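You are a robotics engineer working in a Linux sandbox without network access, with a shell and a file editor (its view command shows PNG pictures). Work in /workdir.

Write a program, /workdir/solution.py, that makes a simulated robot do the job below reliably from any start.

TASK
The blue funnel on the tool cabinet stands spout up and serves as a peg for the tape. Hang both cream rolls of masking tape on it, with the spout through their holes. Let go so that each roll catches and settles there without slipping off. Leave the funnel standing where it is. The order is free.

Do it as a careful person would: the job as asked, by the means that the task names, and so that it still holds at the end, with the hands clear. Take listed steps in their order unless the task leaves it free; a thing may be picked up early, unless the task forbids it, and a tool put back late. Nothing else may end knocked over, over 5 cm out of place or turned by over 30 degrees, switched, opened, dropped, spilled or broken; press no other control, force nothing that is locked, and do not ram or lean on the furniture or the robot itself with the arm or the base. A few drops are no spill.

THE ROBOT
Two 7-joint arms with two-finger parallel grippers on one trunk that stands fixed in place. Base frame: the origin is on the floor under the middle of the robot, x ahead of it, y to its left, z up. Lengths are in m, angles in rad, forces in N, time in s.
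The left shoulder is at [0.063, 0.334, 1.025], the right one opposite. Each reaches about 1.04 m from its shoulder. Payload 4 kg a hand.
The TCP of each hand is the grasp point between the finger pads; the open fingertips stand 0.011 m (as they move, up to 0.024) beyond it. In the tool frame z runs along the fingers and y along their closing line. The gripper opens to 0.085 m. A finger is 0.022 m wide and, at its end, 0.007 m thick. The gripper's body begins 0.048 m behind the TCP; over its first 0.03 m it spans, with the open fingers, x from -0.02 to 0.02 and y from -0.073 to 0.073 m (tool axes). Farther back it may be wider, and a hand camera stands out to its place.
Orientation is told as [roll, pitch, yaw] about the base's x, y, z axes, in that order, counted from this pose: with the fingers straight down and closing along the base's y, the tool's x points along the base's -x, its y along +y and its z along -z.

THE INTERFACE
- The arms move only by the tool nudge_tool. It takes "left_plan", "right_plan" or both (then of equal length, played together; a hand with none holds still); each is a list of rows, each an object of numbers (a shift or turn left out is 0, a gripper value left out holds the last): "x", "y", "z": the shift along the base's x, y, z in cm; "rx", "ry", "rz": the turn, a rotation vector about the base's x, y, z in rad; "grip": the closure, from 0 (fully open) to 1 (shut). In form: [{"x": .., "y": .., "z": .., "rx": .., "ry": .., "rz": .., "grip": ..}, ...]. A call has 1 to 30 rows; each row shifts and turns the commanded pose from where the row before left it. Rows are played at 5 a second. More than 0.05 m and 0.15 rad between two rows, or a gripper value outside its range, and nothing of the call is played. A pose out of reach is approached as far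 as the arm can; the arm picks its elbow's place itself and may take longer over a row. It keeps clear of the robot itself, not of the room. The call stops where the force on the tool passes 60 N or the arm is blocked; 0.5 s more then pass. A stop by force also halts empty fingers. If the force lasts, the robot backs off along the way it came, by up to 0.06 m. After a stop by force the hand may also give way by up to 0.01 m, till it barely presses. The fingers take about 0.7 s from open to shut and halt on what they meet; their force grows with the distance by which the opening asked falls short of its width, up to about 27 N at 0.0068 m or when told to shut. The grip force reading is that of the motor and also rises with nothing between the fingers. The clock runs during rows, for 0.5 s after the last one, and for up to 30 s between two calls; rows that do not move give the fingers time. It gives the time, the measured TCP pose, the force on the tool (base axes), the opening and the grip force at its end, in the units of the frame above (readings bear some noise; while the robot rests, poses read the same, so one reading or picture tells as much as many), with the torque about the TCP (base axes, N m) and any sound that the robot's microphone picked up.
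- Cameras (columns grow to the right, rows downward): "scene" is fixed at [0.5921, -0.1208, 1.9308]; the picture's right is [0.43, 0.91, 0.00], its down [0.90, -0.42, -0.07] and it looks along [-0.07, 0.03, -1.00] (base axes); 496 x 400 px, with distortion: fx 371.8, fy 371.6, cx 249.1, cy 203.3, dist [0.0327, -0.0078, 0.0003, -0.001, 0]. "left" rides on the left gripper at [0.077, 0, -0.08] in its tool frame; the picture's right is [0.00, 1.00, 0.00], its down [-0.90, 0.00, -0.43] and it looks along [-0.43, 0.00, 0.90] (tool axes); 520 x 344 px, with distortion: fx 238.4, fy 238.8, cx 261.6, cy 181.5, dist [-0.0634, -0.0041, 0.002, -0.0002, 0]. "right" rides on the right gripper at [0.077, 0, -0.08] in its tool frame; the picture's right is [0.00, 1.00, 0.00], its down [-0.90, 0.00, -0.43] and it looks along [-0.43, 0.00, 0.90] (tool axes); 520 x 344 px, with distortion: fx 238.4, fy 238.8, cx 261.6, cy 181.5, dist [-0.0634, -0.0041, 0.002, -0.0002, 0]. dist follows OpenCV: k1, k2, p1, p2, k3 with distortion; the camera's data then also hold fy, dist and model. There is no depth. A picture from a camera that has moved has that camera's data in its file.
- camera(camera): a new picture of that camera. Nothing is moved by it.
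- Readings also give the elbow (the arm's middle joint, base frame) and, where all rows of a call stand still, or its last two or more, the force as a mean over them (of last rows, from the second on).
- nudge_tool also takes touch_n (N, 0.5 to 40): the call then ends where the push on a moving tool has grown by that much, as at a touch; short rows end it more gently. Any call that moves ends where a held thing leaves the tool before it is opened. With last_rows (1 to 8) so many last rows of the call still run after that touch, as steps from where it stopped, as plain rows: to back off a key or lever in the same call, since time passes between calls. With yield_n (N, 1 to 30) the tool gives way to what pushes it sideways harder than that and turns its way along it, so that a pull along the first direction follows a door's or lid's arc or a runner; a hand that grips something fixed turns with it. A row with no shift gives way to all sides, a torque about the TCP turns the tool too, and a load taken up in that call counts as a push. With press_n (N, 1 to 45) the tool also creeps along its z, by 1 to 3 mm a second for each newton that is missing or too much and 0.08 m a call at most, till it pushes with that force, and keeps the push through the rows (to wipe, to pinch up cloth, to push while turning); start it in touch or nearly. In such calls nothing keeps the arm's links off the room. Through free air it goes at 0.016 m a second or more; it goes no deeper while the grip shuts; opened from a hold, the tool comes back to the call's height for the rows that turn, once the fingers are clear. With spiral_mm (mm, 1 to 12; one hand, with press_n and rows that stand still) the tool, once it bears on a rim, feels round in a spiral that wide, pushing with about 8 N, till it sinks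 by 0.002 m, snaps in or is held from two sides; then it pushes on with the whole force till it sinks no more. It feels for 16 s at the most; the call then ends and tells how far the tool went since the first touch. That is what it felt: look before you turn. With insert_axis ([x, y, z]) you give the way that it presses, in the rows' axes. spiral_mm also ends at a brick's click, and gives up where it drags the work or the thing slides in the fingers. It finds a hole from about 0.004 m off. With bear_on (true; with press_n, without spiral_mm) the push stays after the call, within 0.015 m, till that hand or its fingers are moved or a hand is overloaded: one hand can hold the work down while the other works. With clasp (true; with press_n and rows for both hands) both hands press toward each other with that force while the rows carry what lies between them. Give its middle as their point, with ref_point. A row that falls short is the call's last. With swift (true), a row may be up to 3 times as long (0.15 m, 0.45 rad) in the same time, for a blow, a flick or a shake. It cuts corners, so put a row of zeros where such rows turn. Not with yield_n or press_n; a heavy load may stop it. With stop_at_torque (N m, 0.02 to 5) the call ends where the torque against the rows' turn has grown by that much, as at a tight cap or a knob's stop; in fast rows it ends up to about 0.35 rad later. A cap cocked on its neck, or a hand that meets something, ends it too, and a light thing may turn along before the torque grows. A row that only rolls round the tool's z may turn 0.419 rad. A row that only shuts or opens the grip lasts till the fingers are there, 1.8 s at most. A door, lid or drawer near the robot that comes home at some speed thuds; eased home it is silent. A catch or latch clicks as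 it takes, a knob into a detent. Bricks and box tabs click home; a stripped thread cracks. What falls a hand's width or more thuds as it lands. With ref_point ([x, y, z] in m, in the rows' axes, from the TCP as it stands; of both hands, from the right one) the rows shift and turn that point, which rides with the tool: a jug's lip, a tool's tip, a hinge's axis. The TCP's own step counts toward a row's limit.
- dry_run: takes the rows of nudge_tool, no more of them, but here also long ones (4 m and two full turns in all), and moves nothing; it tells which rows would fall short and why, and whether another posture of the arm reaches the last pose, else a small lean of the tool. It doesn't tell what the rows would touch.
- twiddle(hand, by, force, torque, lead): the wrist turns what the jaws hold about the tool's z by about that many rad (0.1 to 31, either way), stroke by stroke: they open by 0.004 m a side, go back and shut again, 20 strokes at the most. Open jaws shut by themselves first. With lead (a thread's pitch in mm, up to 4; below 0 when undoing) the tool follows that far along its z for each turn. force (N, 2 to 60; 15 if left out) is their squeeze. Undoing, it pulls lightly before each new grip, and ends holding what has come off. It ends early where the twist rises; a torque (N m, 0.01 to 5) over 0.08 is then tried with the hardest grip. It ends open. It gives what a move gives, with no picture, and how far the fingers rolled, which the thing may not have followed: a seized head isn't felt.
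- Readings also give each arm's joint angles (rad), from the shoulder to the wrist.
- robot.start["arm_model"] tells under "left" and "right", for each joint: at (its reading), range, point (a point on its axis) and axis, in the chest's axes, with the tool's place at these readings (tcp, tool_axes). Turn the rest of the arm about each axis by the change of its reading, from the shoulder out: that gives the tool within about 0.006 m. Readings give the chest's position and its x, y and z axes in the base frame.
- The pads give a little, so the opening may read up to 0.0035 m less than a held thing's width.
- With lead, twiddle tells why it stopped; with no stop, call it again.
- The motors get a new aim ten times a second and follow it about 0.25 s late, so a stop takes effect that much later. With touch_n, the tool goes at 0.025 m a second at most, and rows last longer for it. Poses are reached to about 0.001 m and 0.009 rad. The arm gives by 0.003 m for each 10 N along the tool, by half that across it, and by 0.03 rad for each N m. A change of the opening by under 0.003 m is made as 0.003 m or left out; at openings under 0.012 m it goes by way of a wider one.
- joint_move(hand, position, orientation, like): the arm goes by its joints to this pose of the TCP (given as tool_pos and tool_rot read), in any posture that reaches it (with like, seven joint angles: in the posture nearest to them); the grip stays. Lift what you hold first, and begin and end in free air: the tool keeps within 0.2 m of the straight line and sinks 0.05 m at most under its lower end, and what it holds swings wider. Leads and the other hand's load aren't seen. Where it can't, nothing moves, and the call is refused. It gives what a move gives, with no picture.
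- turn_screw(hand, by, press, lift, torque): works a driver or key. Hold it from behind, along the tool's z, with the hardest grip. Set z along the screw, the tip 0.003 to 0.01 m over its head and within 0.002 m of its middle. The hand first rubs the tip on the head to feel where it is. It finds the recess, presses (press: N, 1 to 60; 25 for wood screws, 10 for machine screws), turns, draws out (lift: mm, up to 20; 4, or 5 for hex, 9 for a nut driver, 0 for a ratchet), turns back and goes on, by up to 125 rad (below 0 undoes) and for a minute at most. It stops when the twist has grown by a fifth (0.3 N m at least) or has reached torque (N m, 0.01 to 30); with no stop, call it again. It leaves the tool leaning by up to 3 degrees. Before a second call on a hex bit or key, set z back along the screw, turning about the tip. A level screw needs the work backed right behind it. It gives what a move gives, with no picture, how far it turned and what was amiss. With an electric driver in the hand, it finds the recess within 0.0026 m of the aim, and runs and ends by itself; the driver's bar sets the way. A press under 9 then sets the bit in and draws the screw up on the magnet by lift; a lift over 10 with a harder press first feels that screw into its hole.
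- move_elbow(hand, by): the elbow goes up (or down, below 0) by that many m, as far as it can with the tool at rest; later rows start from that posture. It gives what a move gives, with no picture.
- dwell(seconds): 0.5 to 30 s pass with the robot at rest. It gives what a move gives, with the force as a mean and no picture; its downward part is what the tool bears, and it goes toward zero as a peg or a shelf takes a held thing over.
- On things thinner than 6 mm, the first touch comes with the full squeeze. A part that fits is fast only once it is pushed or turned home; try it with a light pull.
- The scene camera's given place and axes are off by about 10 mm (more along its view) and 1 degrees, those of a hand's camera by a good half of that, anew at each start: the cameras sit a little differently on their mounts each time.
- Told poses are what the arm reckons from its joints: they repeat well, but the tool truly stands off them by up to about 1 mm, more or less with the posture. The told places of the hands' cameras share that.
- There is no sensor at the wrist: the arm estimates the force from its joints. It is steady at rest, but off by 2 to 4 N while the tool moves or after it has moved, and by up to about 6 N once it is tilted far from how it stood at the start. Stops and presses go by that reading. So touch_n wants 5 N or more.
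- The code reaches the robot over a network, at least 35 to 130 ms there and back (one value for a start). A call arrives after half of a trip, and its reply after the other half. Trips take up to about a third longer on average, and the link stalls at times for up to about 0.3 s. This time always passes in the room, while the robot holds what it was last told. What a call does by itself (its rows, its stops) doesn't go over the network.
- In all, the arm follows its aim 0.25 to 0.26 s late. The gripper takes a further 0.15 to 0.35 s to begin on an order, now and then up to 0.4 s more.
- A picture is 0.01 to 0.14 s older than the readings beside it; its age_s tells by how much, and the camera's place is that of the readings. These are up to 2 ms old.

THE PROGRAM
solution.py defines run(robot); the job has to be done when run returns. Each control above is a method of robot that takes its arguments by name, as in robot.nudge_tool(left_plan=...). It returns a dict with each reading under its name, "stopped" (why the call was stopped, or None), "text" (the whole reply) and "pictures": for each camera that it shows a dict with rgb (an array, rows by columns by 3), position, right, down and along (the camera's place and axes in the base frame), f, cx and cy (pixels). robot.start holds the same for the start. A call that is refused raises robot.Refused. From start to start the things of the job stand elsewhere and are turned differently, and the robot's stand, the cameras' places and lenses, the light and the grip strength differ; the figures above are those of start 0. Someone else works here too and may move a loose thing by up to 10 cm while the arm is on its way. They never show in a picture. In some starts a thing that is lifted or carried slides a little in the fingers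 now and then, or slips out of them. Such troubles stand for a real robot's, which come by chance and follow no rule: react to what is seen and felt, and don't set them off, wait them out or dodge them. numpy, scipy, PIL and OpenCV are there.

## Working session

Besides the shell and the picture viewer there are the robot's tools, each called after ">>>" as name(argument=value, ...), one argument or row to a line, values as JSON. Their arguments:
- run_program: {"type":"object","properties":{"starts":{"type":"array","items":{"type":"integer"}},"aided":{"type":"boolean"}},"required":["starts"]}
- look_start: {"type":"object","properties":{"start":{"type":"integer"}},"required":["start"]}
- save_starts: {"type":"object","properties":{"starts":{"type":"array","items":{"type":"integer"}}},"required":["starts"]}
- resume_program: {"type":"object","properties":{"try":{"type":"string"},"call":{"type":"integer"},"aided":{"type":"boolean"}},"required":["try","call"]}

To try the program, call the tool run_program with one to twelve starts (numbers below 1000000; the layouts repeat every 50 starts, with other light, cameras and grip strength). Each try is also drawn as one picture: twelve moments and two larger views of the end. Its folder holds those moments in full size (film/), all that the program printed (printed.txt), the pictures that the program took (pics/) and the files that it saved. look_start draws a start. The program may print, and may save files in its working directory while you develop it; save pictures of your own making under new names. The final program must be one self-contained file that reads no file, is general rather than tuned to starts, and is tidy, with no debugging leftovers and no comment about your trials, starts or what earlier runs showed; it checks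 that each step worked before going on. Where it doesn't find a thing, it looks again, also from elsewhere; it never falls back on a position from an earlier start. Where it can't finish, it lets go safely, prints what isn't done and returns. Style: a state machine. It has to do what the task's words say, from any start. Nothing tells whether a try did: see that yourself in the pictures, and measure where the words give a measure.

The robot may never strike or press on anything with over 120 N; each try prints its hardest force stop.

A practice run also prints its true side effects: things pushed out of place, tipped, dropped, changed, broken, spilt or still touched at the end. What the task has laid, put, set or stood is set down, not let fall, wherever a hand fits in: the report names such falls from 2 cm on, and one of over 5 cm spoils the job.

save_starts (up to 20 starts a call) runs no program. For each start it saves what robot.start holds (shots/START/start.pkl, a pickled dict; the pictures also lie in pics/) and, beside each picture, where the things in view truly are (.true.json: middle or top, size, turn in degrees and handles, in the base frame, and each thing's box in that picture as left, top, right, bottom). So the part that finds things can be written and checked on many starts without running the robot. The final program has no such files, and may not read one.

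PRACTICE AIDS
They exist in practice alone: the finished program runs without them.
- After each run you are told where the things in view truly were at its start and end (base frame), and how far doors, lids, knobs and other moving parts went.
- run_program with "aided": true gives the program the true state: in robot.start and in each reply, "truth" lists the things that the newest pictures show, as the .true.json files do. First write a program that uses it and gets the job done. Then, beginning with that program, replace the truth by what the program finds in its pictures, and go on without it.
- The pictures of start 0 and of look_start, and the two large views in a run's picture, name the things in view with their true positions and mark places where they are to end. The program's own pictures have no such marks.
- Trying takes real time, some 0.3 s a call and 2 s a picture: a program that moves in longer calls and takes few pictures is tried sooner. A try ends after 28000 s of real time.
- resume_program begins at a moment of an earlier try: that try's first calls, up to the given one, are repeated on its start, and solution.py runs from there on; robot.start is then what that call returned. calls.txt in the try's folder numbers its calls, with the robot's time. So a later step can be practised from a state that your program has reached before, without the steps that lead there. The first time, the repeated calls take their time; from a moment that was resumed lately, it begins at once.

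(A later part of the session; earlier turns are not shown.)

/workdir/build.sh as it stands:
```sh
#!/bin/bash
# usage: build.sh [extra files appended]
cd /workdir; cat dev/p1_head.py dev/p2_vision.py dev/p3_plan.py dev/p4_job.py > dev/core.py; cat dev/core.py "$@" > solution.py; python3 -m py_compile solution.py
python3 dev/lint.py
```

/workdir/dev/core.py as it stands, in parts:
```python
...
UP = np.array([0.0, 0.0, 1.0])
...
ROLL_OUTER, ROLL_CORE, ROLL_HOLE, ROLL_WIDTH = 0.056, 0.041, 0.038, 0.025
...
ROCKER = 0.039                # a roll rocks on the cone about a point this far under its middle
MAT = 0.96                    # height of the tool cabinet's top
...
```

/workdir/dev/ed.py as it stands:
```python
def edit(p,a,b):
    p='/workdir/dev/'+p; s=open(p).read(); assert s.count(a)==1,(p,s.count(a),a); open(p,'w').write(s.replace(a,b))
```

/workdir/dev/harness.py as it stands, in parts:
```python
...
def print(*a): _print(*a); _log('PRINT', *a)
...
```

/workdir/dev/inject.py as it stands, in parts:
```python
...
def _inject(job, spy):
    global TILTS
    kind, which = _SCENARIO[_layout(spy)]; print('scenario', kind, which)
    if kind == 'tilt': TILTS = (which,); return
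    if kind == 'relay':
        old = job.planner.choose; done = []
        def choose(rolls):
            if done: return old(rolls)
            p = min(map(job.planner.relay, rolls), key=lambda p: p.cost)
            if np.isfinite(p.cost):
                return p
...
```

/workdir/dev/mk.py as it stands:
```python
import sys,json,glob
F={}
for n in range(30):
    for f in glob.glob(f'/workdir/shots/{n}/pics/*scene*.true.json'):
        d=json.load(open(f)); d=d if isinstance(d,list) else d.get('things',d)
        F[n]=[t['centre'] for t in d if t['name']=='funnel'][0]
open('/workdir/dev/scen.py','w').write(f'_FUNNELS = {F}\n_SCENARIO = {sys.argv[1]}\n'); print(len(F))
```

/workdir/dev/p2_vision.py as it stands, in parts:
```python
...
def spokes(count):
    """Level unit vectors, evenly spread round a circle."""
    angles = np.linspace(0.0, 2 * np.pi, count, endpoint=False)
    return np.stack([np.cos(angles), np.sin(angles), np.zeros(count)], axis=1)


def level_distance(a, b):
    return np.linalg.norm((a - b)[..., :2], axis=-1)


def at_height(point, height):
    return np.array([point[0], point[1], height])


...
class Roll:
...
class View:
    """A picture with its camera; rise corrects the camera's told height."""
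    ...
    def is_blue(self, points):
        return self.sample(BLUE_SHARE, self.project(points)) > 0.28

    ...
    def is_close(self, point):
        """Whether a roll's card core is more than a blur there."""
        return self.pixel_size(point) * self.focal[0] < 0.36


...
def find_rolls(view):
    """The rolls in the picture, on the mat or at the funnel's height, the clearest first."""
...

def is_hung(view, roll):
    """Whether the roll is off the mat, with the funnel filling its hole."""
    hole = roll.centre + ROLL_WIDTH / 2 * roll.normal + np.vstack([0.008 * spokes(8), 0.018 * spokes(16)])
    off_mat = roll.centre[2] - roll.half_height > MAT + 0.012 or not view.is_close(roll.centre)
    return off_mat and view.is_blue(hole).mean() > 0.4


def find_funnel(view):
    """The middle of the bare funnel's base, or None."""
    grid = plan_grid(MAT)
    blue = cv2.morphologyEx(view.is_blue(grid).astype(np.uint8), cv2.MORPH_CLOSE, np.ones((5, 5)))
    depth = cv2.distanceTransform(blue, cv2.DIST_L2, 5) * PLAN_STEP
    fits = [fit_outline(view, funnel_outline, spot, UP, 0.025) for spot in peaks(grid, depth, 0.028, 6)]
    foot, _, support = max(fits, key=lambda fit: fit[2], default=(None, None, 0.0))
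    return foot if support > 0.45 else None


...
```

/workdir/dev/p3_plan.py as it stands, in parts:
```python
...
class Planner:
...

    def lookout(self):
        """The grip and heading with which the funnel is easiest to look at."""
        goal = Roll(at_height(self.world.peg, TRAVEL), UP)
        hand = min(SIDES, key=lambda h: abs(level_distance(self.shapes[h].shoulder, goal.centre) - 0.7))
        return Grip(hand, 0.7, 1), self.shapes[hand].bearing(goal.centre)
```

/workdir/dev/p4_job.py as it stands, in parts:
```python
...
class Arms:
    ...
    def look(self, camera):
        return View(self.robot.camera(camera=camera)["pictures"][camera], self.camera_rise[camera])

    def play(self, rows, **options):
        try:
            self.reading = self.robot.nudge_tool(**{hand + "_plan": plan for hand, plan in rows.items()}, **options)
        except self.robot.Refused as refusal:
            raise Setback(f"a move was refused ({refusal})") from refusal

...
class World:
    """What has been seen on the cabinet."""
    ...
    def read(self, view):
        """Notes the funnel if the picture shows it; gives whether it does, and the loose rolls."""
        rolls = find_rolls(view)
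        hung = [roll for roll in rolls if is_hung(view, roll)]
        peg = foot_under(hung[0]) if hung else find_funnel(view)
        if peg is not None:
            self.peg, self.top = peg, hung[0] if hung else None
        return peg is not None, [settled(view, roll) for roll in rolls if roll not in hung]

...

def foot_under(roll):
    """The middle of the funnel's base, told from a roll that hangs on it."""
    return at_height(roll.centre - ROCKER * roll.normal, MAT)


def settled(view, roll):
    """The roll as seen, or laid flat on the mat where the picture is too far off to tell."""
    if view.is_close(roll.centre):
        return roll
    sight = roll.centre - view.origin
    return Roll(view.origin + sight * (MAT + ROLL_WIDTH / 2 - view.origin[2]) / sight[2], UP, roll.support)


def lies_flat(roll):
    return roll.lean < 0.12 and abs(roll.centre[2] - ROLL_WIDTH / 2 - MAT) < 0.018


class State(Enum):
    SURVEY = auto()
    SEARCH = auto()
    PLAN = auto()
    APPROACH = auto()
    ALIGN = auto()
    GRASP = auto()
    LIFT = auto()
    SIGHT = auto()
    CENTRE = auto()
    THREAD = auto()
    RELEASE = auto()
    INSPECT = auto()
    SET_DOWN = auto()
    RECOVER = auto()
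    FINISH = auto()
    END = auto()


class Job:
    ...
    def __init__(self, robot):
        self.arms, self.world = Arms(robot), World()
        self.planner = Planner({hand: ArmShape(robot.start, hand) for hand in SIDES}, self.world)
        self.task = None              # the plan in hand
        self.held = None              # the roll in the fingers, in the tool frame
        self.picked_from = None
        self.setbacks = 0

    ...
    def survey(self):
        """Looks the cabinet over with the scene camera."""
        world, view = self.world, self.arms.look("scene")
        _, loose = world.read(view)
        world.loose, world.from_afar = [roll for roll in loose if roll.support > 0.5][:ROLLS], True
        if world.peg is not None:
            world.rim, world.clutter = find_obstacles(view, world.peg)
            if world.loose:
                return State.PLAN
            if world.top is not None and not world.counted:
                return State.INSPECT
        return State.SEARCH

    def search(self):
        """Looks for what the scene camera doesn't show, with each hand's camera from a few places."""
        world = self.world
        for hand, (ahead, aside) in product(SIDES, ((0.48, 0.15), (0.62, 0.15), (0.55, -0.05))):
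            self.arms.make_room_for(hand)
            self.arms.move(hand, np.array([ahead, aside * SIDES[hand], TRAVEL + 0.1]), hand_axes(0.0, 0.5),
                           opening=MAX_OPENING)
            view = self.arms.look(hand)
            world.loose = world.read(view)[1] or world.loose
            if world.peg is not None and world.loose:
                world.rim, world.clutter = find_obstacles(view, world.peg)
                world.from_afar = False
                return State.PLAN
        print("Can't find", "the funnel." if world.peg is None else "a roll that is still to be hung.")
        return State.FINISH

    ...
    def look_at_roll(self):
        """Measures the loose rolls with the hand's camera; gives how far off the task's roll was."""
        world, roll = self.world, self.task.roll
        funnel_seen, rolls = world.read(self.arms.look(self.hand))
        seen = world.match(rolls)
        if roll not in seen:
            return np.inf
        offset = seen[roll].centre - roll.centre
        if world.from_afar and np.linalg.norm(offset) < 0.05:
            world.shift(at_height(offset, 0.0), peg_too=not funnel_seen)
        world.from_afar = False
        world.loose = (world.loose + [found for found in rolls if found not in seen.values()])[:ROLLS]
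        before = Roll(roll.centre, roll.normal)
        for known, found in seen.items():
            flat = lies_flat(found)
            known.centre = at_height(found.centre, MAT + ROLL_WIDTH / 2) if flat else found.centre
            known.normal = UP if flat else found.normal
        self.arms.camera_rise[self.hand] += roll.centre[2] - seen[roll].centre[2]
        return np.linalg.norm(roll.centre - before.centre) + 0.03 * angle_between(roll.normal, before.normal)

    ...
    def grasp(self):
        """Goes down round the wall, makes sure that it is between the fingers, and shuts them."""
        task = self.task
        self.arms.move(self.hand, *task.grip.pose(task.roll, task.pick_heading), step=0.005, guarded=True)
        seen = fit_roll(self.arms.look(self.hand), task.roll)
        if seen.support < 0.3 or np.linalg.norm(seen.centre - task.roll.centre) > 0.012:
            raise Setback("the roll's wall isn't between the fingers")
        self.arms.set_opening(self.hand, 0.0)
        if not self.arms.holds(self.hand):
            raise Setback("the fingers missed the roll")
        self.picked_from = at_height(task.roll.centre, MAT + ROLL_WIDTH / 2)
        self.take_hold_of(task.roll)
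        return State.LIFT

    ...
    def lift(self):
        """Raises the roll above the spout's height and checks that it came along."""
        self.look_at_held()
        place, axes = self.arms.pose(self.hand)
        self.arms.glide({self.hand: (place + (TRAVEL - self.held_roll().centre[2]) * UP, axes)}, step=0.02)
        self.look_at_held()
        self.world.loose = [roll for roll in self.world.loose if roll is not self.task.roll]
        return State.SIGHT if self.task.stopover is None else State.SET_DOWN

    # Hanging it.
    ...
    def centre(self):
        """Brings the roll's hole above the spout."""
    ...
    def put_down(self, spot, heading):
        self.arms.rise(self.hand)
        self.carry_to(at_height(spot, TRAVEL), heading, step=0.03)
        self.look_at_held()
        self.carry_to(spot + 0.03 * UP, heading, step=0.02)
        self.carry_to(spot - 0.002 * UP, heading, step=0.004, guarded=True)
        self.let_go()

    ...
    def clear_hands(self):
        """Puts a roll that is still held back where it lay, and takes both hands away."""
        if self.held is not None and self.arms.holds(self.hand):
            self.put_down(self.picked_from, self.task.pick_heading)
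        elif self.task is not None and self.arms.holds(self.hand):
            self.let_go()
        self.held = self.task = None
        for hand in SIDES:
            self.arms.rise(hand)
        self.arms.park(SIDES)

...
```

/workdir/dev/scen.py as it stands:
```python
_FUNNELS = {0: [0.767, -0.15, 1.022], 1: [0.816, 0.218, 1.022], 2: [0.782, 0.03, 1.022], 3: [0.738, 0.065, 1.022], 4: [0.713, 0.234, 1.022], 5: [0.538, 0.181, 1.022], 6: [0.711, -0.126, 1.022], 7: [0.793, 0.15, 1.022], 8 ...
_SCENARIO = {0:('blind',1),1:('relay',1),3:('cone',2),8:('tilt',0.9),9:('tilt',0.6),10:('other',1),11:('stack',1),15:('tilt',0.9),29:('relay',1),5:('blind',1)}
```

>>> run_program(
  starts=[150,151,103,158,159,110,111,165,79,155],
  aided=true,
)

```text
start 150: the program ran to its end; ended at 88 s after 57 calls; force stops 0; side effects: none; picture: runs/012_start150/film.png
truly, at the start (base frame, m): masking tape middle [0.594, -0.176, 0.972], turned 109.0 degrees; funnel middle [0.767, -0.15, 1.022], turned -149.0 degrees; masking tape middle [0.533, 0.036, 0.972], turned -68.0 degrees; top tool cabinet drawer middle [0.568, 0.0, 0.863], slid to 0.0 (shut 0.0, open 0.375)
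truly, at the end (base frame, m): masking tape middle [0.776, -0.143, 1.031], turned 121.0 degrees; funnel middle [0.767, -0.148, 1.022], turned -149.0 degrees; masking tape middle [0.775, -0.144, 1.006], turned -79.0 degrees
truly, parts that move: top tool cabinet drawer slides from 0 (shut) to 375 (open) mm: 0 at the start, 0 to 0 on the way, 0 at the end; second tool cabinet drawer slides from 0 (shut) to 375 (open) mm: 0 at the start, 0 to 0 on the way, 0 at the end
scenario blind 1
align: the roll has moved
Both rolls hang on the funnel.

start 151: the program ran to its end; ended at 107 s after 66 calls; force stops 0; side effects: none; picture: runs/012_start151/film.png
truly, at the start (base frame, m): masking tape middle [0.565, 0.015, 0.972], turned -30.0 degrees; funnel middle [0.816, 0.218, 1.022], turned -165.0 degrees; masking tape middle [0.645, 0.258, 0.972], turned 66.0 degrees; top tool cabinet drawer middle [0.618, 0.0, 0.863], slid to 0.0 (shut 0.0, open 0.375)
truly, at the end (base frame, m): masking tape middle [0.826, 0.22, 1.005], turned -43.0 degrees; funnel middle [0.816, 0.216, 1.022], turned -164.0 degrees; masking tape middle [0.827, 0.217, 1.03], turned 55.0 degrees
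truly, parts that move: top tool cabinet drawer slides from 0 (shut) to 375 (open) mm: 0 at the start, 0 to 0 on the way, 0 at the end; second tool cabinet drawer slides from 0 (shut) to 375 (open) mm: 0 at the start, 0 to 0 on the way, 0 at the end; third tool cabinet drawer slides from 0 (shut) to 375 (open) mm: 0 at the start, 0 to 0 on the way, 0 at the end
scenario relay 1
Both rolls hang on the funnel.

start 103: the program ran to its end; ended at 115 s after 73 calls; force stops 0; side effects: none; picture: runs/012_start103/film.png
truly, at the start (base frame, m): masking tape middle [0.631, -0.104, 0.972], turned -134.0 degrees; funnel middle [0.738, 0.065, 1.022], turned -99.0 degrees; masking tape middle [0.674, 0.234, 0.972], turned 108.0 degrees; left supply cupboard door middle [0.459, -0.788, 0.92], turned to 0.0 degrees (shut 0.0, open 105.0); top tool cabinet drawer middle [0.568, 0.0, 0.863], slid to 0.0 (shut 0.0, open 0.375)
truly, at the end (base frame, m): masking tape middle [0.746, 0.084, 1.005], turned -131.0 degrees; funnel middle [0.745, 0.074, 1.022], turned -101.0 degrees; masking tape middle [0.763, 0.077, 1.03], turned 84.0 degrees
truly, parts that move: left supply cupboard door turns from 0 (shut) to 105 (open) degrees: 0 at the start, 0 to 0 on the way, 0 at the end; top tool cabinet drawer slides from 0 (shut) to 375 (open) mm: 0 at the start, 0 to 0 on the way, 0 at the end; second tool cabinet drawer slides from 0 (shut) to 375 (open) mm: 0 at the start, 0 to 0 on the way, 0 at the end; third tool cabinet drawer slides from 0 (shut) to 375 (open) mm: 0 at the start, 0 to 0 on the way, 0 at the end
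scenario cone 2
sight: the roll slipped out of the fingers
approach: the roll lies otherwise than planned for
plan: no hand can get at a roll
Both rolls hang on the funnel.

start 158: the program ran to its end; ended at 74 s after 48 calls; force stops 0; side effects: none; picture: runs/012_start158/film.png
truly, at the start (base frame, m): masking tape middle [0.606, 0.068, 0.972], turned 39.0 degrees; funnel middle [0.842, 0.29, 1.022], turned -123.0 degrees; masking tape middle [0.587, 0.26, 0.972], turned -166.0 degrees; top tool cabinet drawer middle [0.618, 0.05, 0.863], slid to 0.0 (shut 0.0, open 0.375)
truly, at the end (base frame, m): masking tape middle [0.848, 0.3, 1.032], turned 82.0 degrees; funnel middle [0.842, 0.293, 1.022], turned -124.0 degrees; masking tape middle [0.848, 0.301, 1.007], turned -141.0 degrees
truly, parts that move: top tool cabinet drawer slides from 0 (shut) to 375 (open) mm: 0 at the start, 0 to 0 on the way, 0 at the end; second tool cabinet drawer slides from 0 (shut) to 375 (open) mm: 0 at the start, 0 to 0 on the way, 0 at the end; third tool cabinet drawer slides from 0 (shut) to 375 (open) mm: 0 at the start, 0 to 0 on the way, 0 at the end
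scenario tilt 0.9
Both rolls hang on the funnel.

start 159: the program ran to its end; ended at 83 s after 54 calls; force stops 0; side effects: none; picture: runs/012_start159/film.png
truly, at the start (base frame, m): masking tape middle [0.57, -0.025, 0.972], turned 167.0 degrees; funnel middle [0.68, 0.175, 1.022], turned 80.0 degrees; masking tape middle [0.512, 0.297, 0.972], turned 125.0 degrees; top tool cabinet drawer middle [0.568, 0.05, 0.863], slid to 0.0 (shut 0.0, open 0.375)
truly, at the end (base frame, m): masking tape middle [0.677, 0.163, 1.006], turned -171.0 degrees; funnel middle [0.679, 0.172, 1.022], turned 80.0 degrees; masking tape middle [0.678, 0.163, 1.031], turned 102.0 degrees
truly, parts that move: top tool cabinet drawer slides from 0 (shut) to 375 (open) mm: 0 at the start, 0 to 0 on the way, 0 at the end; second tool cabinet drawer slides from 0 (shut) to 375 (open) mm: 0 at the start, 0 to 0 on the way, 0 at the end; third tool cabinet drawer slides from 0 (shut) to 375 (open) mm: 0 at the start, 0 to 0 on the way, 0 at the end
scenario tilt 0.6
align: the roll has moved
Both rolls hang on the funnel.

start 110: the program ran to its end; ended at 115 s after 73 calls; force stops 0; side effects: none; picture: runs/012_start110/film.png
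truly, at the start (base frame, m): masking tape middle [0.597, -0.106, 0.972], turned -100.0 degrees; funnel middle [0.758, 0.262, 1.022], turned 170.0 degrees; masking tape middle [0.591, 0.078, 0.972], turned -6.0 degrees; top tool cabinet drawer middle [0.518, 0.0, 0.863], slid to 0.0 (shut 0.0, open 0.375)
truly, at the end (base frame, m): masking tape middle [0.768, 0.26, 1.005], turned -71.0 degrees; funnel middle [0.758, 0.261, 1.022], turned 170.0 degrees; masking tape middle [0.768, 0.26, 1.03], turned 0.0 degrees
truly, parts that move: top tool cabinet drawer slides from 0 (shut) to 375 (open) mm: 0 at the start, 0 to 0 on the way, 0 at the end; second tool cabinet drawer slides from 0 (shut) to 375 (open) mm: 0 at the start, 0 to 0 on the way, 0 at the end; third tool cabinet drawer slides from 0 (shut) to 375 (open) mm: 0 at the start, 0 to 0 on the way, 0 at the end
scenario other 1
align: the roll has moved
sight: the roll slipped out of the fingers
approach: the roll lies otherwise than planned for
Both rolls hang on the funnel.

start 111: the program ran to its end; ended at 109 s after 73 calls; force stops 0; side effects: masking tape tipped; picture: runs/012_start111/film.png
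truly, at the start (base frame, m): masking tape middle [0.588, 0.056, 0.972], turned -28.0 degrees; funnel middle [0.745, 0.067, 1.022], turned 87.0 degrees; masking tape middle [0.743, 0.226, 0.972], turned -101.0 degrees; top tool cabinet drawer middle [0.618, 0.0, 0.863], slid to 0.0 (shut 0.0, open 0.375)
truly, at the end (base frame, m): masking tape middle [0.744, 0.057, 1.005], turned 25.0 degrees; funnel middle [0.745, 0.065, 1.022], turned 86.0 degrees; masking tape middle [0.747, 0.055, 1.03], turned -128.0 degrees
truly, parts that move: top tool cabinet drawer slides from 0 (shut) to 375 (open) mm: 0 at the start, 0 to 0 on the way, 0 at the end; second tool cabinet drawer slides from 0 (shut) to 375 (open) mm: 0 at the start, 0 to 0 on the way, 0 at the end; third tool cabinet drawer slides from 0 (shut) to 375 (open) mm: 0 at the start, 0 to 0 on the way, 0 at the end
scenario stack 1
align: the roll lies otherwise than planned for
sight: the roll slipped out of the fingers
Both rolls hang on the funnel.

start 165: the program ran to its end; ended at 85 s after 49 calls; force stops 0; side effects: none; picture: runs/012_start165/film.png
truly, at the start (base frame, m): masking tape middle [0.627, -0.062, 0.972], turned 178.0 degrees; funnel middle [0.663, -0.233, 1.022], turned 151.0 degrees; masking tape middle [0.619, 0.124, 0.972], turned -71.0 degrees; top tool cabinet drawer middle [0.568, -0.05, 0.863], slid to 0.0 (shut 0.0, open 0.375)
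truly, at the end (base frame, m): masking tape middle [0.672, -0.24, 1.005], turned 150.0 degrees; funnel middle [0.663, -0.236, 1.022], turned 150.0 degrees; masking tape middle [0.673, -0.241, 1.03], turned -103.0 degrees
truly, parts that move: top tool cabinet drawer slides from 0 (shut) to 375 (open) mm: 0 at the start, 0 to 0 on the way, 0 at the end; second tool cabinet drawer slides from 0 (shut) to 375 (open) mm: 0 at the start, 0 to 0 on the way, 0 at the end; third tool cabinet drawer slides from 0 (shut) to 375 (open) mm: 0 at the start, 0 to 0 on the way, 0 at the end
scenario tilt 0.9
Both rolls hang on the funnel.

start 79: the program ran to its end; ended at 152 s after 86 calls; force stops 0; side effects: none; picture: runs/012_start79/film.png
truly, at the start (base frame, m): masking tape middle [0.717, -0.241, 0.972], turned 33.0 degrees; funnel middle [0.839, 0.166, 1.022], turned -85.0 degrees; masking tape middle [0.579, 0.223, 0.972], turned -46.0 degrees; left supply cupboard door middle [0.509, -0.788, 0.92], turned to 0.0 degrees (shut 0.0, open 105.0)
truly, at the end (base frame, m): masking tape middle [0.713, -0.022, 0.972], turned 55.0 degrees; funnel middle [0.839, 0.166, 1.022], turned -85.0 degrees; masking tape middle [0.579, 0.223, 0.972], turned -46.0 degrees
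truly, parts that move: left supply cupboard door turns from 0 (shut) to 105 (open) degrees: 0 at the start, 0 to 0 on the way, 0 at the end; top tool cabinet drawer slides from 0 (shut) to 375 (open) mm: 0 at the start, 0 to 0 on the way, 0 at the end; second tool cabinet drawer slides from 0 (shut) to 375 (open) mm: 0 at the start, 0 to 0 on the way, 0 at the end; third tool cabinet drawer slides from 0 (shut) to 375 (open) mm: 0 at the start, 0 to 0 on the way, 0 at the end
scenario relay 1
align: the roll has moved
approach: the roll lies otherwise than planned for
grasp: the fingers missed the roll
approach: the roll lies otherwise than planned for
grasp: the fingers missed the roll
approach: the roll lies otherwise than planned for
grasp: the fingers missed the roll
approach: the roll lies otherwise than planned for
grasp: the fingers missed the roll
approach: the roll lies otherwise than planned for
grasp: the fingers missed the roll
Not done: only 0 of 2 rolls are known to hang on the funnel.

start 155: the program ran to its end; ended at 87 s after 54 calls; force stops 0; side effects: none; picture: runs/012_start155/film.png
truly, at the start (base frame, m): masking tape middle [0.553, -0.161, 0.972], turned -46.0 degrees; funnel middle [0.538, 0.181, 1.022], turned -2.0 degrees; masking tape middle [0.746, 0.253, 0.972], turned -68.0 degrees; top tool cabinet drawer middle [0.568, 0.0, 0.863], slid to 0.0 (shut 0.0, open 0.375)
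truly, at the end (base frame, m): masking tape middle [0.53, 0.18, 1.005], turned -33.0 degrees; funnel middle [0.541, 0.179, 1.022], turned -2.0 degrees; masking tape middle [0.531, 0.181, 1.03], turned -67.0 degrees
truly, parts that move: top tool cabinet drawer slides from 0 (shut) to 375 (open) mm: 0 at the start, 0 to 0 on the way, 0 at the end; second tool cabinet drawer slides from 0 (shut) to 375 (open) mm: 0 at the start, 0 to 0 on the way, 0 at the end
scenario blind 1
Both rolls hang on the funnel.
```

```bash
cd /workdir; awk '/\[set_down\]/{f=1} f' runs/012_start79/log.txt | cut -c1-215 | sed -n 1,48p; echo ======; awk '/slipped out/{f=1} f' runs/012_start103/log.txt | grep -v "^   t=" | cut -c1-250 | sed -n 1,40p
```

```text
[set_down]
   t=35.0 right rows=9 p=[0.7252, -0.0668, 1.1385] F=[-0.1, 1.5, -1.5] w=0.02 gf=42.1 q=[0.28, 0.51, -0.14, 1.12, 0.06, 0.81, 0.04] elbow=[0.26, -0.28, 1.39]   
   pic 9set_down right [('mask', [0.713, -0.022, 1.115], 0), ('funn', [0.839, 0.166, 1.022], 0), ('mask', [0.579, 0.223, 0.972], 0)]
   t=37.4 right rows=8 p=[0.7261, -0.0678, 1.0261] F=[0.3, 2.4, -1.8] w=0.02 gf=41.4 q=[0.26, 0.57, -0.14, 1.38, 0.05, 0.49, 0.05] elbow=[0.28, -0.28, 1.38]   
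   t=40.2 right rows=11 p=[0.7255, -0.0674, 0.9961] F=[-1.4, 2.3, 2.2] w=0.02 gf=42.2 q=[0.27, 0.6, -0.14, 1.44, 0.06, 0.4, 0.05] elbow=[0.29, -0.27, 1.37]   
   t=41.5 right rows=1 p=[0.7254, -0.0677, 0.9931] F=[-1.9, 1.8, -0.5] w=0.0268 gf=0.0 q=[0.27, 0.61, -0.13, 1.44, 0.06, 0.41, 0.05] elbow=[0.29, -0.27, 1.37]   
   t=43.7 right rows=8 p=[0.725, -0.067, 1.0237] F=[-0.9, 1.9, -0.4] w=0.0268 gf=0.1 q=[0.27, 0.57, -0.14, 1.38, 0.06, 0.49, 0.05] elbow=[0.28, -0.27, 1.38]   
   t=45.9 right rows=8 p=[0.7247, -0.0675, 1.1352] F=[-0.2, 2.1, -1.1] w=0.0268 gf=0.0 q=[0.27, 0.51, -0.15, 1.13, 0.04, 0.82, 0.06] elbow=[0.26, -0.28, 1.39]   
   cpu=0.1
[plan]
   cpu=0.2 Grip(hand='left', tilt=0.7, side=-1) cost=0.0 roll=[0.71, -0.026, 0.972] headings=-0.51,-0.19 stop=None
[approach]
   t=50.4 right rows=18 p=[0.2706, -0.459, 1.2188] F=[0.1, 1.2, -0.9] w=0.0268 gf=0.2 q=[-0.19, -0.25, 0.32, 1.52, -0.0, 1.73, 0.51] elbow=[-0.04, -0.32, 1.43]   
   t=54.8 left rows=19 p=[0.7258, 0.0175, 1.137] F=[0.6, 0.2, -2.1] w=0.0624 gf=0.0 q=[0.47, 0.56, 0.12, 1.04, -0.18, 0.85, 0.18] elbow=[0.26, 0.23, 1.38]   
   pic 10approach left [('mask', [0.713, -0.022, 0.972], 0), ('funn', [0.839, 0.166, 1.022], 0), ('mask', [0.579, 0.223, 0.972], 0)]
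   cpu=0.3 loose=[([0.561, 0.234, 0.972], 0.0, 0.86), ([0.701, -0.022, 0.994], 0.0, 0.0)] rise={'scene': 0.0, 'left': 0.0, 'right': -0.0113} peg=[0.8286, 0.1894, 0.96] top=None hung=0
PRINT approach: the roll lies otherwise than planned for
[plan]
   cpu=0.2 Grip(hand='left', tilt=0.7, side=-1) cost=0.0 roll=[0.701, -0.022, 0.994] headings=-0.51,-0.19 stop=None
[approach]
   t=56.7 left rows=3 p=[0.7161, 0.0221, 1.1378] F=[0.0, 0.7, -1.9] w=0.0624 gf=0.0 q=[0.47, 0.52, 0.11, 1.09, -0.18, 0.83, 0.19] elbow=[0.25, 0.24, 1.39]   
   pic 11approach left [('mask', [0.713, -0.022, 0.972], 0), ('funn', [0.839, 0.166, 1.022], 0), ('mask', [0.579, 0.223, 0.972], 0)]
   cpu=0.3 loose=[([0.561, 0.234, 0.972], 0.0, 0.86), ([0.7, -0.022, 0.994], 0.0, 0.0)] rise={'scene': 0.0, 'left': 0.0, 'right': -0.0113} peg=[0.8286, 0.1894, 0.96] top=None hung=0
[align]
   t=59.0 left rows=6 p=[0.7164, 0.0223, 1.0519] F=[2.9, 2.1, -1.8] w=0.0624 gf=0.1 q=[0.46, 0.57, 0.08, 1.3, -0.19, 0.6, 0.23] elbow=[0.26, 0.23, 1.38]   
   pic 12align left [('mask', [0.713, -0.022, 0.972], 0), ('funn', [0.839, 0.166, 1.022], 0), ('mask', [0.579, 0.223, 0.972], 0)]
   cpu=0.3 loose=[([0.561, 0.234, 0.972], 0.0, 0.86), ([0.701, -0.022, 0.993], 0.01, 0.0)] rise={'scene': 0.0, 'left': 0.0, 'right': -0.0113}
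[grasp]
   t=62.0 left rows=10 p=[0.7169, 0.0228, 1.0153] F=[0.4, 0.3, -2.1] w=0.0624 gf=0.3 q=[0.43, 0.59, 0.04, 1.38, -0.22, 0.48, 0.26] elbow=[0.28, 0.24, 1.37]   
   pic 13grasp left [('mask', [0.713, -0.022, 0.972], 0), ('funn', [0.839, 0.166, 1.022], 0), ('mask', [0.579, 0.223, 0.972], 0)]
   t=63.8 left rows=1 p=[0.7169, 0.0227, 1.0156] F=[0.4, 0.3, -2.1] w=0.0 gf=33.6 q=[0.43, 0.59, 0.04, 1.38, -0.22, 0.48, 0.26] elbow=[0.28, 0.24, 1.37]   
   cpu=0.1
PRINT grasp: the fingers missed the roll
[recover]
   t=66.0 left rows=8 p=[0.7168, 0.0221, 1.135] F=[0.9, -0.2, -1.9] w=0.0 gf=34.1 q=[0.45, 0.52, 0.09, 1.11, -0.17, 0.81, 0.19] elbow=[0.25, 0.24, 1.39]   
   t=70.2 left rows=18 p=[0.2698, 0.4606, 1.2195] F=[0.4, 0.2, 0.4] w=0.0 gf=33.2 q=[0.16, -0.29, 0.52, 1.52, 0.09, 1.74, 0.38] elbow=[-0.06, 0.36, 1.43]   
   cpu=0.0
[survey]
   pic 14survey scene [('mask', [0.713, -0.022, 0.972], 0), ('funn', [0.839, 0.166, 1.022], 0), ('mask', [0.579, 0.223, 0.972], 0)]
   cpu=0.4 loose=[([0.703, -0.008, 0.972], 0.0, 1.0), ([0.561, 0.24, 0.972], 0.0, 0.87)] rise={'scene': 0.0, 'left': 0.0, 'right': -0.0113} peg=[0.8286, 0.1947, 0.96] top=None hung=0
[plan]
   cpu=0.2 Grip(hand='left', tilt=0.7, side=-1) cost=0.0 roll=[0.703, -0.008, 0.972] headings=-0.49,-0.18 stop=None
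[approach]
   t=75.2 left rows=18 p=[0.7182, 0.0363, 1.1376] F=[1.8, 1.3, -2.8] w=0.062 gf=0.1 q=[0.45, 0.52, 0.12, 1.09, -0.18, 0.85, 0.19] elbow=[0.25, 0.24, 1.39]   
   pic 15approach left [('mask', [0.713, -0.022, 0.972], 0), ('funn', [0.839, 0.166, 1.022], 0), ('mask', [0.579, 0.223, 0.972], 0)]
   cpu=0.3 loose=[([0.701, -0.023, 0.994], 0.01, 1.0), ([0.559, 0.225, 0.972], 0.0, 0.87)] rise={'scene': 0.0, 'left': 0.0, 'right': -0.0113} peg=[0.8263, 0.1805, 0.96] top=None hung=0
PRINT approach: the roll lies otherwise than planned for
[plan]
======
PRINT sight: the roll slipped out of the fingers
[recover]
   cpu=0.0
[survey]
   pic 17survey scene [('mask', [0.742, 0.083, 1.009], 23), ('funn', [0.757, 0.07, 1.022], 0), ('mask', [0.613, 0.111, 0.972], 0)]
   cpu=0.3 loose=[([0.606, 0.089, 0.972], 0.0, 1.0)] rise={'scene': 0.0, 'left': 0.0071, 'right': 0.0} peg=[0.7354, 0.0632, 0.96] top=([0.7354, 0.0632, 1.0045], 0.0, 0.72) hung=1
[plan]
   cpu=0.1 Grip(hand='right', tilt=0.7, side=-1) cost=0.1 roll=[0.606, 0.089, 0.972] headings=0.66,0.53 stop=None
[approach]
   pic 18approach right [('mask', [0.742, 0.083, 1.009], 23), ('funn', [0.757, 0.07, 1.022], 0), ('mask', [0.613, 0.111, 0.972], 0)]
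   cpu=0.5 loose=[([0.613, 0.113, 0.972], 0.0, 1.0), ([0.741, 0.084, 1.003], 0.41, 0.92)] rise={'scene': 0.0, 'left': 0.0071, 'right': 0.0063} peg=[0.7416, 0.0869, 0.96] top=([0.7354, 0.0632, 1.0045], 0.0, 0.72) hung=1
PRINT approach: the roll lies otherwise than planned for
[plan]
   cpu=0.1
PRINT plan: no hand can get at a roll
[recover]
   cpu=0.0
[survey]
   pic 19survey scene [('mask', [0.742, 0.083, 1.009], 23), ('funn', [0.757, 0.07, 1.022], 0), ('mask', [0.613, 0.111, 0.972], 0)]
   cpu=0.3 loose=[([0.606, 0.089, 0.972], 0.0, 1.0)] rise={'scene': 0.0, 'left': 0.0071, 'right': 0.0063} peg=[0.7354, 0.0633, 0.96] top=([0.7354, 0.0633, 1.0045], 0.0, 0.72) hung=1
[plan]
   cpu=0.1 Grip(hand='right', tilt=0.7, side=-1) cost=0.1 roll=[0.606, 0.089, 0.972] headings=0.66,0.53 stop=None
[approach]
   pic 20approach right [('mask', [0.742, 0.083, 1.009], 23), ('funn', [0.757, 0.07, 1.022], 0), ('mask', [0.613, 0.111, 0.972], 0)]
   cpu=0.4 loose=[([0.613, 0.113, 0.972], 0.0, 1.0)] rise={'scene': 0.0, 'left': 0.0071, 'right': 0.0061} peg=[0.7566, 0.08, 0.96] top=([0.7417, 0.0844, 1.0092], 0.41, 0.9) hung=1
[align]
   pic 21align right [('mask', [0.742, 0.083, 1.009], 23), ('funn', [0.757, 0.07, 1.022], 0), ('mask', [0.613, 0.111, 0.972], 0)]
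   cpu=0.3 loose=[([0.613, 0.113, 0.972], 0.0, 1.0)] rise={'scene': 0.0, 'left': 0.0071, 'right': 0.0063}
[grasp]
   pic 22grasp right [('mask', [0.742, 0.083, 1.009], 23), ('funn', [0.757, 0.07, 1.022], 0), ('mask', [0.613, 0.111, 0.972], 0)]
   cpu=0.1 held=[-0.0093, 0.0465, 0.0224] [0.64, -0.0, -0.76]
[lift]
   pic 23lift right [('mask', [0.742, 0.083, 1.009], 23), ('funn', [0.757, 0.07, 1.022], 0), ('mask', [0.613, 0.116, 0.972], 0)]
   pic 24lift right [('mask', [0.742, 0.083, 1.009], 23), ('funn', [0.757, 0.07, 1.022], 0), ('mask', [0.613, 0.115, 1.115], 0)]
   cpu=0.1 held=[-0.0063, 0.0426, 0.0251] [0.64, -0.0, -0.76]
[sight]
   pic 25sight right [('mask', [0.742, 0.083, 1.009], 23), ('funn', [0.757, 0.07, 1.022], 0), ('mask', [0.602, -0.013, 1.115], 0)]
   cpu=0.4 peg=[0.7572, 0.0819, 0.96] top=([0.7427, 0.0848, 1.0073], 0.39, 0.86) hung=1 held=[-0.0064, 0.0425, 0.0248] [0.64, -0.0, -0.76]
[centre]
   pic 26centre right [('mask', [0.742, 0.083, 1.009], 23), ('funn', [0.757, 0.07, 1.022], 0), ('mask', [0.757, 0.079, 1.115], 0)]
```

```bash
cd /workdir; python3 - <<'E'
import sys; sys.path.insert(0,'dev'); from ed import edit
P='p4_job.py'
s=open('dev/'+P).read()
a=s.index("def foot_under(roll):"); b=s.index("class State(Enum):")
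s=s[:a]+s[b:]
open('dev/'+P,'w').write(s)
s=open('dev/p2_vision.py').read()
a=s.index("def is_hung(view, roll):"); b=s.index("def find_funnel(view):")
s=s[:a]+'''def rings_funnel(view, roll):
    """Whether the funnel shows in the roll's hole."""
    hole = roll.centre + ROLL_WIDTH / 2 * roll.normal + np.vstack([0.008 * spokes(8), 0.018 * spokes(16)])
    return view.is_blue(hole).mean() > 0.4


def is_hung(view, roll):
    off_mat = roll.centre[2] - roll.half_height > MAT + 0.008
    return rings_funnel(view, roll) and (off_mat or not view.is_close(roll.centre))


def foot_under(roll):
    """The middle of the funnel's base, told from a roll that hangs on it."""
    return at_height(roll.centre - ROCKER * roll.normal, MAT)


def on_mat(view, roll):
    """The loose roll with its lowest edge on the mat, and level unless it clearly leans."""
    rested = Roll(roll.centre, roll.normal if roll.lean > 0.12 else UP, roll.support)
    sight = roll.centre - view.origin
    rested.centre = view.origin + sight * (MAT + rested.half_height - view.origin[2]) / sight[2]
    return rested


def height_error(view):
    """By how much the camera is told too high, judged by the nearest loose roll; 0 without one."""
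    rolls = [roll for roll in find_rolls(view) if view.is_close(roll.centre) and not rings_funnel(view, roll)]
    if not rolls:
        return 0.0
    roll = min(rolls, key=lambda r: level_distance(r.centre, view.origin))
    return roll.centre[2] - on_mat(view, roll).centre[2]


'''+s[b:]
open('dev/p2_vision.py','w').write(s)
edit(P,"[settled(view, roll) for roll in rolls if roll not in hung]","[on_mat(view, roll) for roll in rolls if roll not in hung]")
edit(P,'''    def play(self, rows, **options):''','''    def look_down(self, hand):
        """A look that also corrects the camera's told height, where a loose roll is in view."""
        view = self.look(hand)
        error = height_error(view)
        self.camera_rise[hand] -= error
        view.origin = view.origin - error * UP
        return view

    def play(self, rows, **options):''')
edit(P,'''            view = self.arms.look(hand)
            world.loose''','''            view = self.arms.look_down(hand)
            world.loose''')
edit(P,"funnel_seen, rolls = world.read(self.arms.look(self.hand))","funnel_seen, rolls = world.read(self.arms.look_down(self.hand))")
edit(P,'''        for known, found in seen.items():
            flat = lies_flat(found)
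            known.centre = at_height(found.centre, MAT + ROLL_WIDTH / 2) if flat else found.centre
            known.normal = UP if flat else found.normal
        self.arms.camera_rise[self.hand] += roll.centre[2] - seen[roll].centre[2]
''','''        for known, found in seen.items():
            known.centre, known.normal = found.centre, found.normal
''')
# inspect with the hand that last went to the funnel
edit(P,'''        self.picked_from = None
''','''        self.last_hang = None         # the plan that last took a roll to the funnel
''')
edit(P,'''        self.picked_from = at_height(task.roll.centre, MAT + ROLL_WIDTH / 2)\n''','')
edit(P,"self.put_down(self.picked_from, self.task.pick_heading)","self.put_down(at_height(self.task.roll.centre, MAT + ROLL_WIDTH / 2), self.task.pick_heading)")
edit(P,'''        return State.SIGHT if self.task.stopover is None else State.SET_DOWN
''','''        if self.task.stopover is not None:
            return State.SET_DOWN
        self.last_hang = self.task
        return State.SIGHT
''')
edit(P,"if world.top is not None and not world.counted:","if world.top is not None and self.last_hang is not None and not world.counted:")
edit(P,'''        world = self.world
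        grip, heading = (self.task.grip, self.task.place_heading) if self.task else self.planner.lookout()
''','''        world, grip, heading = self.world, self.last_hang.grip, self.last_hang.place_heading
''')
s=open('dev/p3_plan.py').read(); s=s[:s.index("\n    def lookout(self):")]; open('dev/p3_plan.py','w').write(s)
E
./build.sh dev/harness.py
cat > dev/t8.py <<'E'
# approach/align pictures with large injected camera errors
import sys,pickle,glob,numpy as np
sys.path.insert(0,'dev'); from core import *
rng=np.random.default_rng(1); bad=0; Z=[]; n=0
for run in sorted(sum([glob.glob('runs/'+a+'*') for a in sys.argv[1:]],[])):
    P=pickle.load(open(run+'/pics.pkl','rb'))
    for name,p in [x for x in P.items() if x[1]['state'] in('approach','align')][:5]:
        ref=View(p); ref.origin=ref.origin-height_error(ref)*UP
        r=p['reading']; place=np.array(r[p['camera']+'_tool_pos'])
        ts=[t for t in p['truth'] if t['name']=='masking tape' and t['centre'][2]<1.0]
        t=min(ts,key=lambda t:level_distance(np.array(t['centre']),place))
        for e in (-0.035,0.035):
            v=View(p); v.origin=ref.origin+e*v.axes[2]; v.origin=v.origin-height_error(v)*UP
            w=World(); ok,loose=w.read(v); n+=1
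            d=min([level_distance(np.array(t['centre']),l.centre) for l in loose],default=9)
            dz=v.origin[2]-ref.origin[2]; Z.append(dz)
            if d>0.025 or abs(dz)>0.004: print(run,name,e,'d',round(d,3),'dz',round(dz,4),t['tilt'])
print(n,np.std(Z))
E
time python3 dev/t8.py 010 012
```

```text
unused globals: []
runs/010_start22 2align 0.035 d 9 dz -0.0339 0
runs/010_start22 5align 0.035 d 9 dz -0.0338 0
runs/010_start23 2align 0.035 d 0.01 dz 0.0093 0
runs/010_start61 11align 0.035 d 0.16 dz -0.0339 0
runs/010_start63 1approach -0.035 d 0.004 dz -0.0048 0
runs/010_start63 5align 0.035 d 9 dz -0.0339 0
runs/010_start64 2align 0.035 d 9 dz -0.0339 0
runs/010_start65 11align 0.035 d 9 dz -0.0338 0
runs/010_start66 2align 0.035 d 9 dz -0.0339 0
runs/010_start68 2align 0.035 d 9 dz -0.0339 0
runs/010_start68 11align 0.035 d 9 dz -0.0338 0
runs/012_start103 1approach 0.035 d 0.011 dz 0.0058 0
runs/012_start103 10approach 0.035 d 0.007 dz -0.0065 0
runs/012_start111 2align -0.035 d 9 dz 0.0342 0
runs/012_start111 2align 0.035 d 9 dz -0.0342 0
runs/012_start150 3align 0.035 d 9 dz -0.0339 0
runs/012_start150 6align 0.035 d 9 dz -0.0339 0
runs/012_start155 3align 0.035 d 9 dz -0.0338 0
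runs/012_start155 12align 0.035 d 9 dz -0.0334 0
runs/012_start155 13align 0.035 d 9 dz -0.0338 0
runs/012_start159 5align 0.035 d 9 dz -0.0346 0
runs/012_start79 2align 0.035 d 9 dz -0.0338 0
runs/012_start79 5align 0.035 d 9 dz -0.0339 0
204 0.010009373684083533
real	2m4.297s
user	1m54.473s
sys	0m9.119s
```

```bash
cd /workdir; sed -i "s/_SCENARIO\[_layout(spy)\]/_SCENARIO.get(_layout(spy), ('none', 0))/" dev/inject.py; python3 dev/mk.py "{29:('relay',1)}"; ./build.sh dev/harness.py dev/inject.py dev/scen.py
```

```text
30
unused globals: []
```

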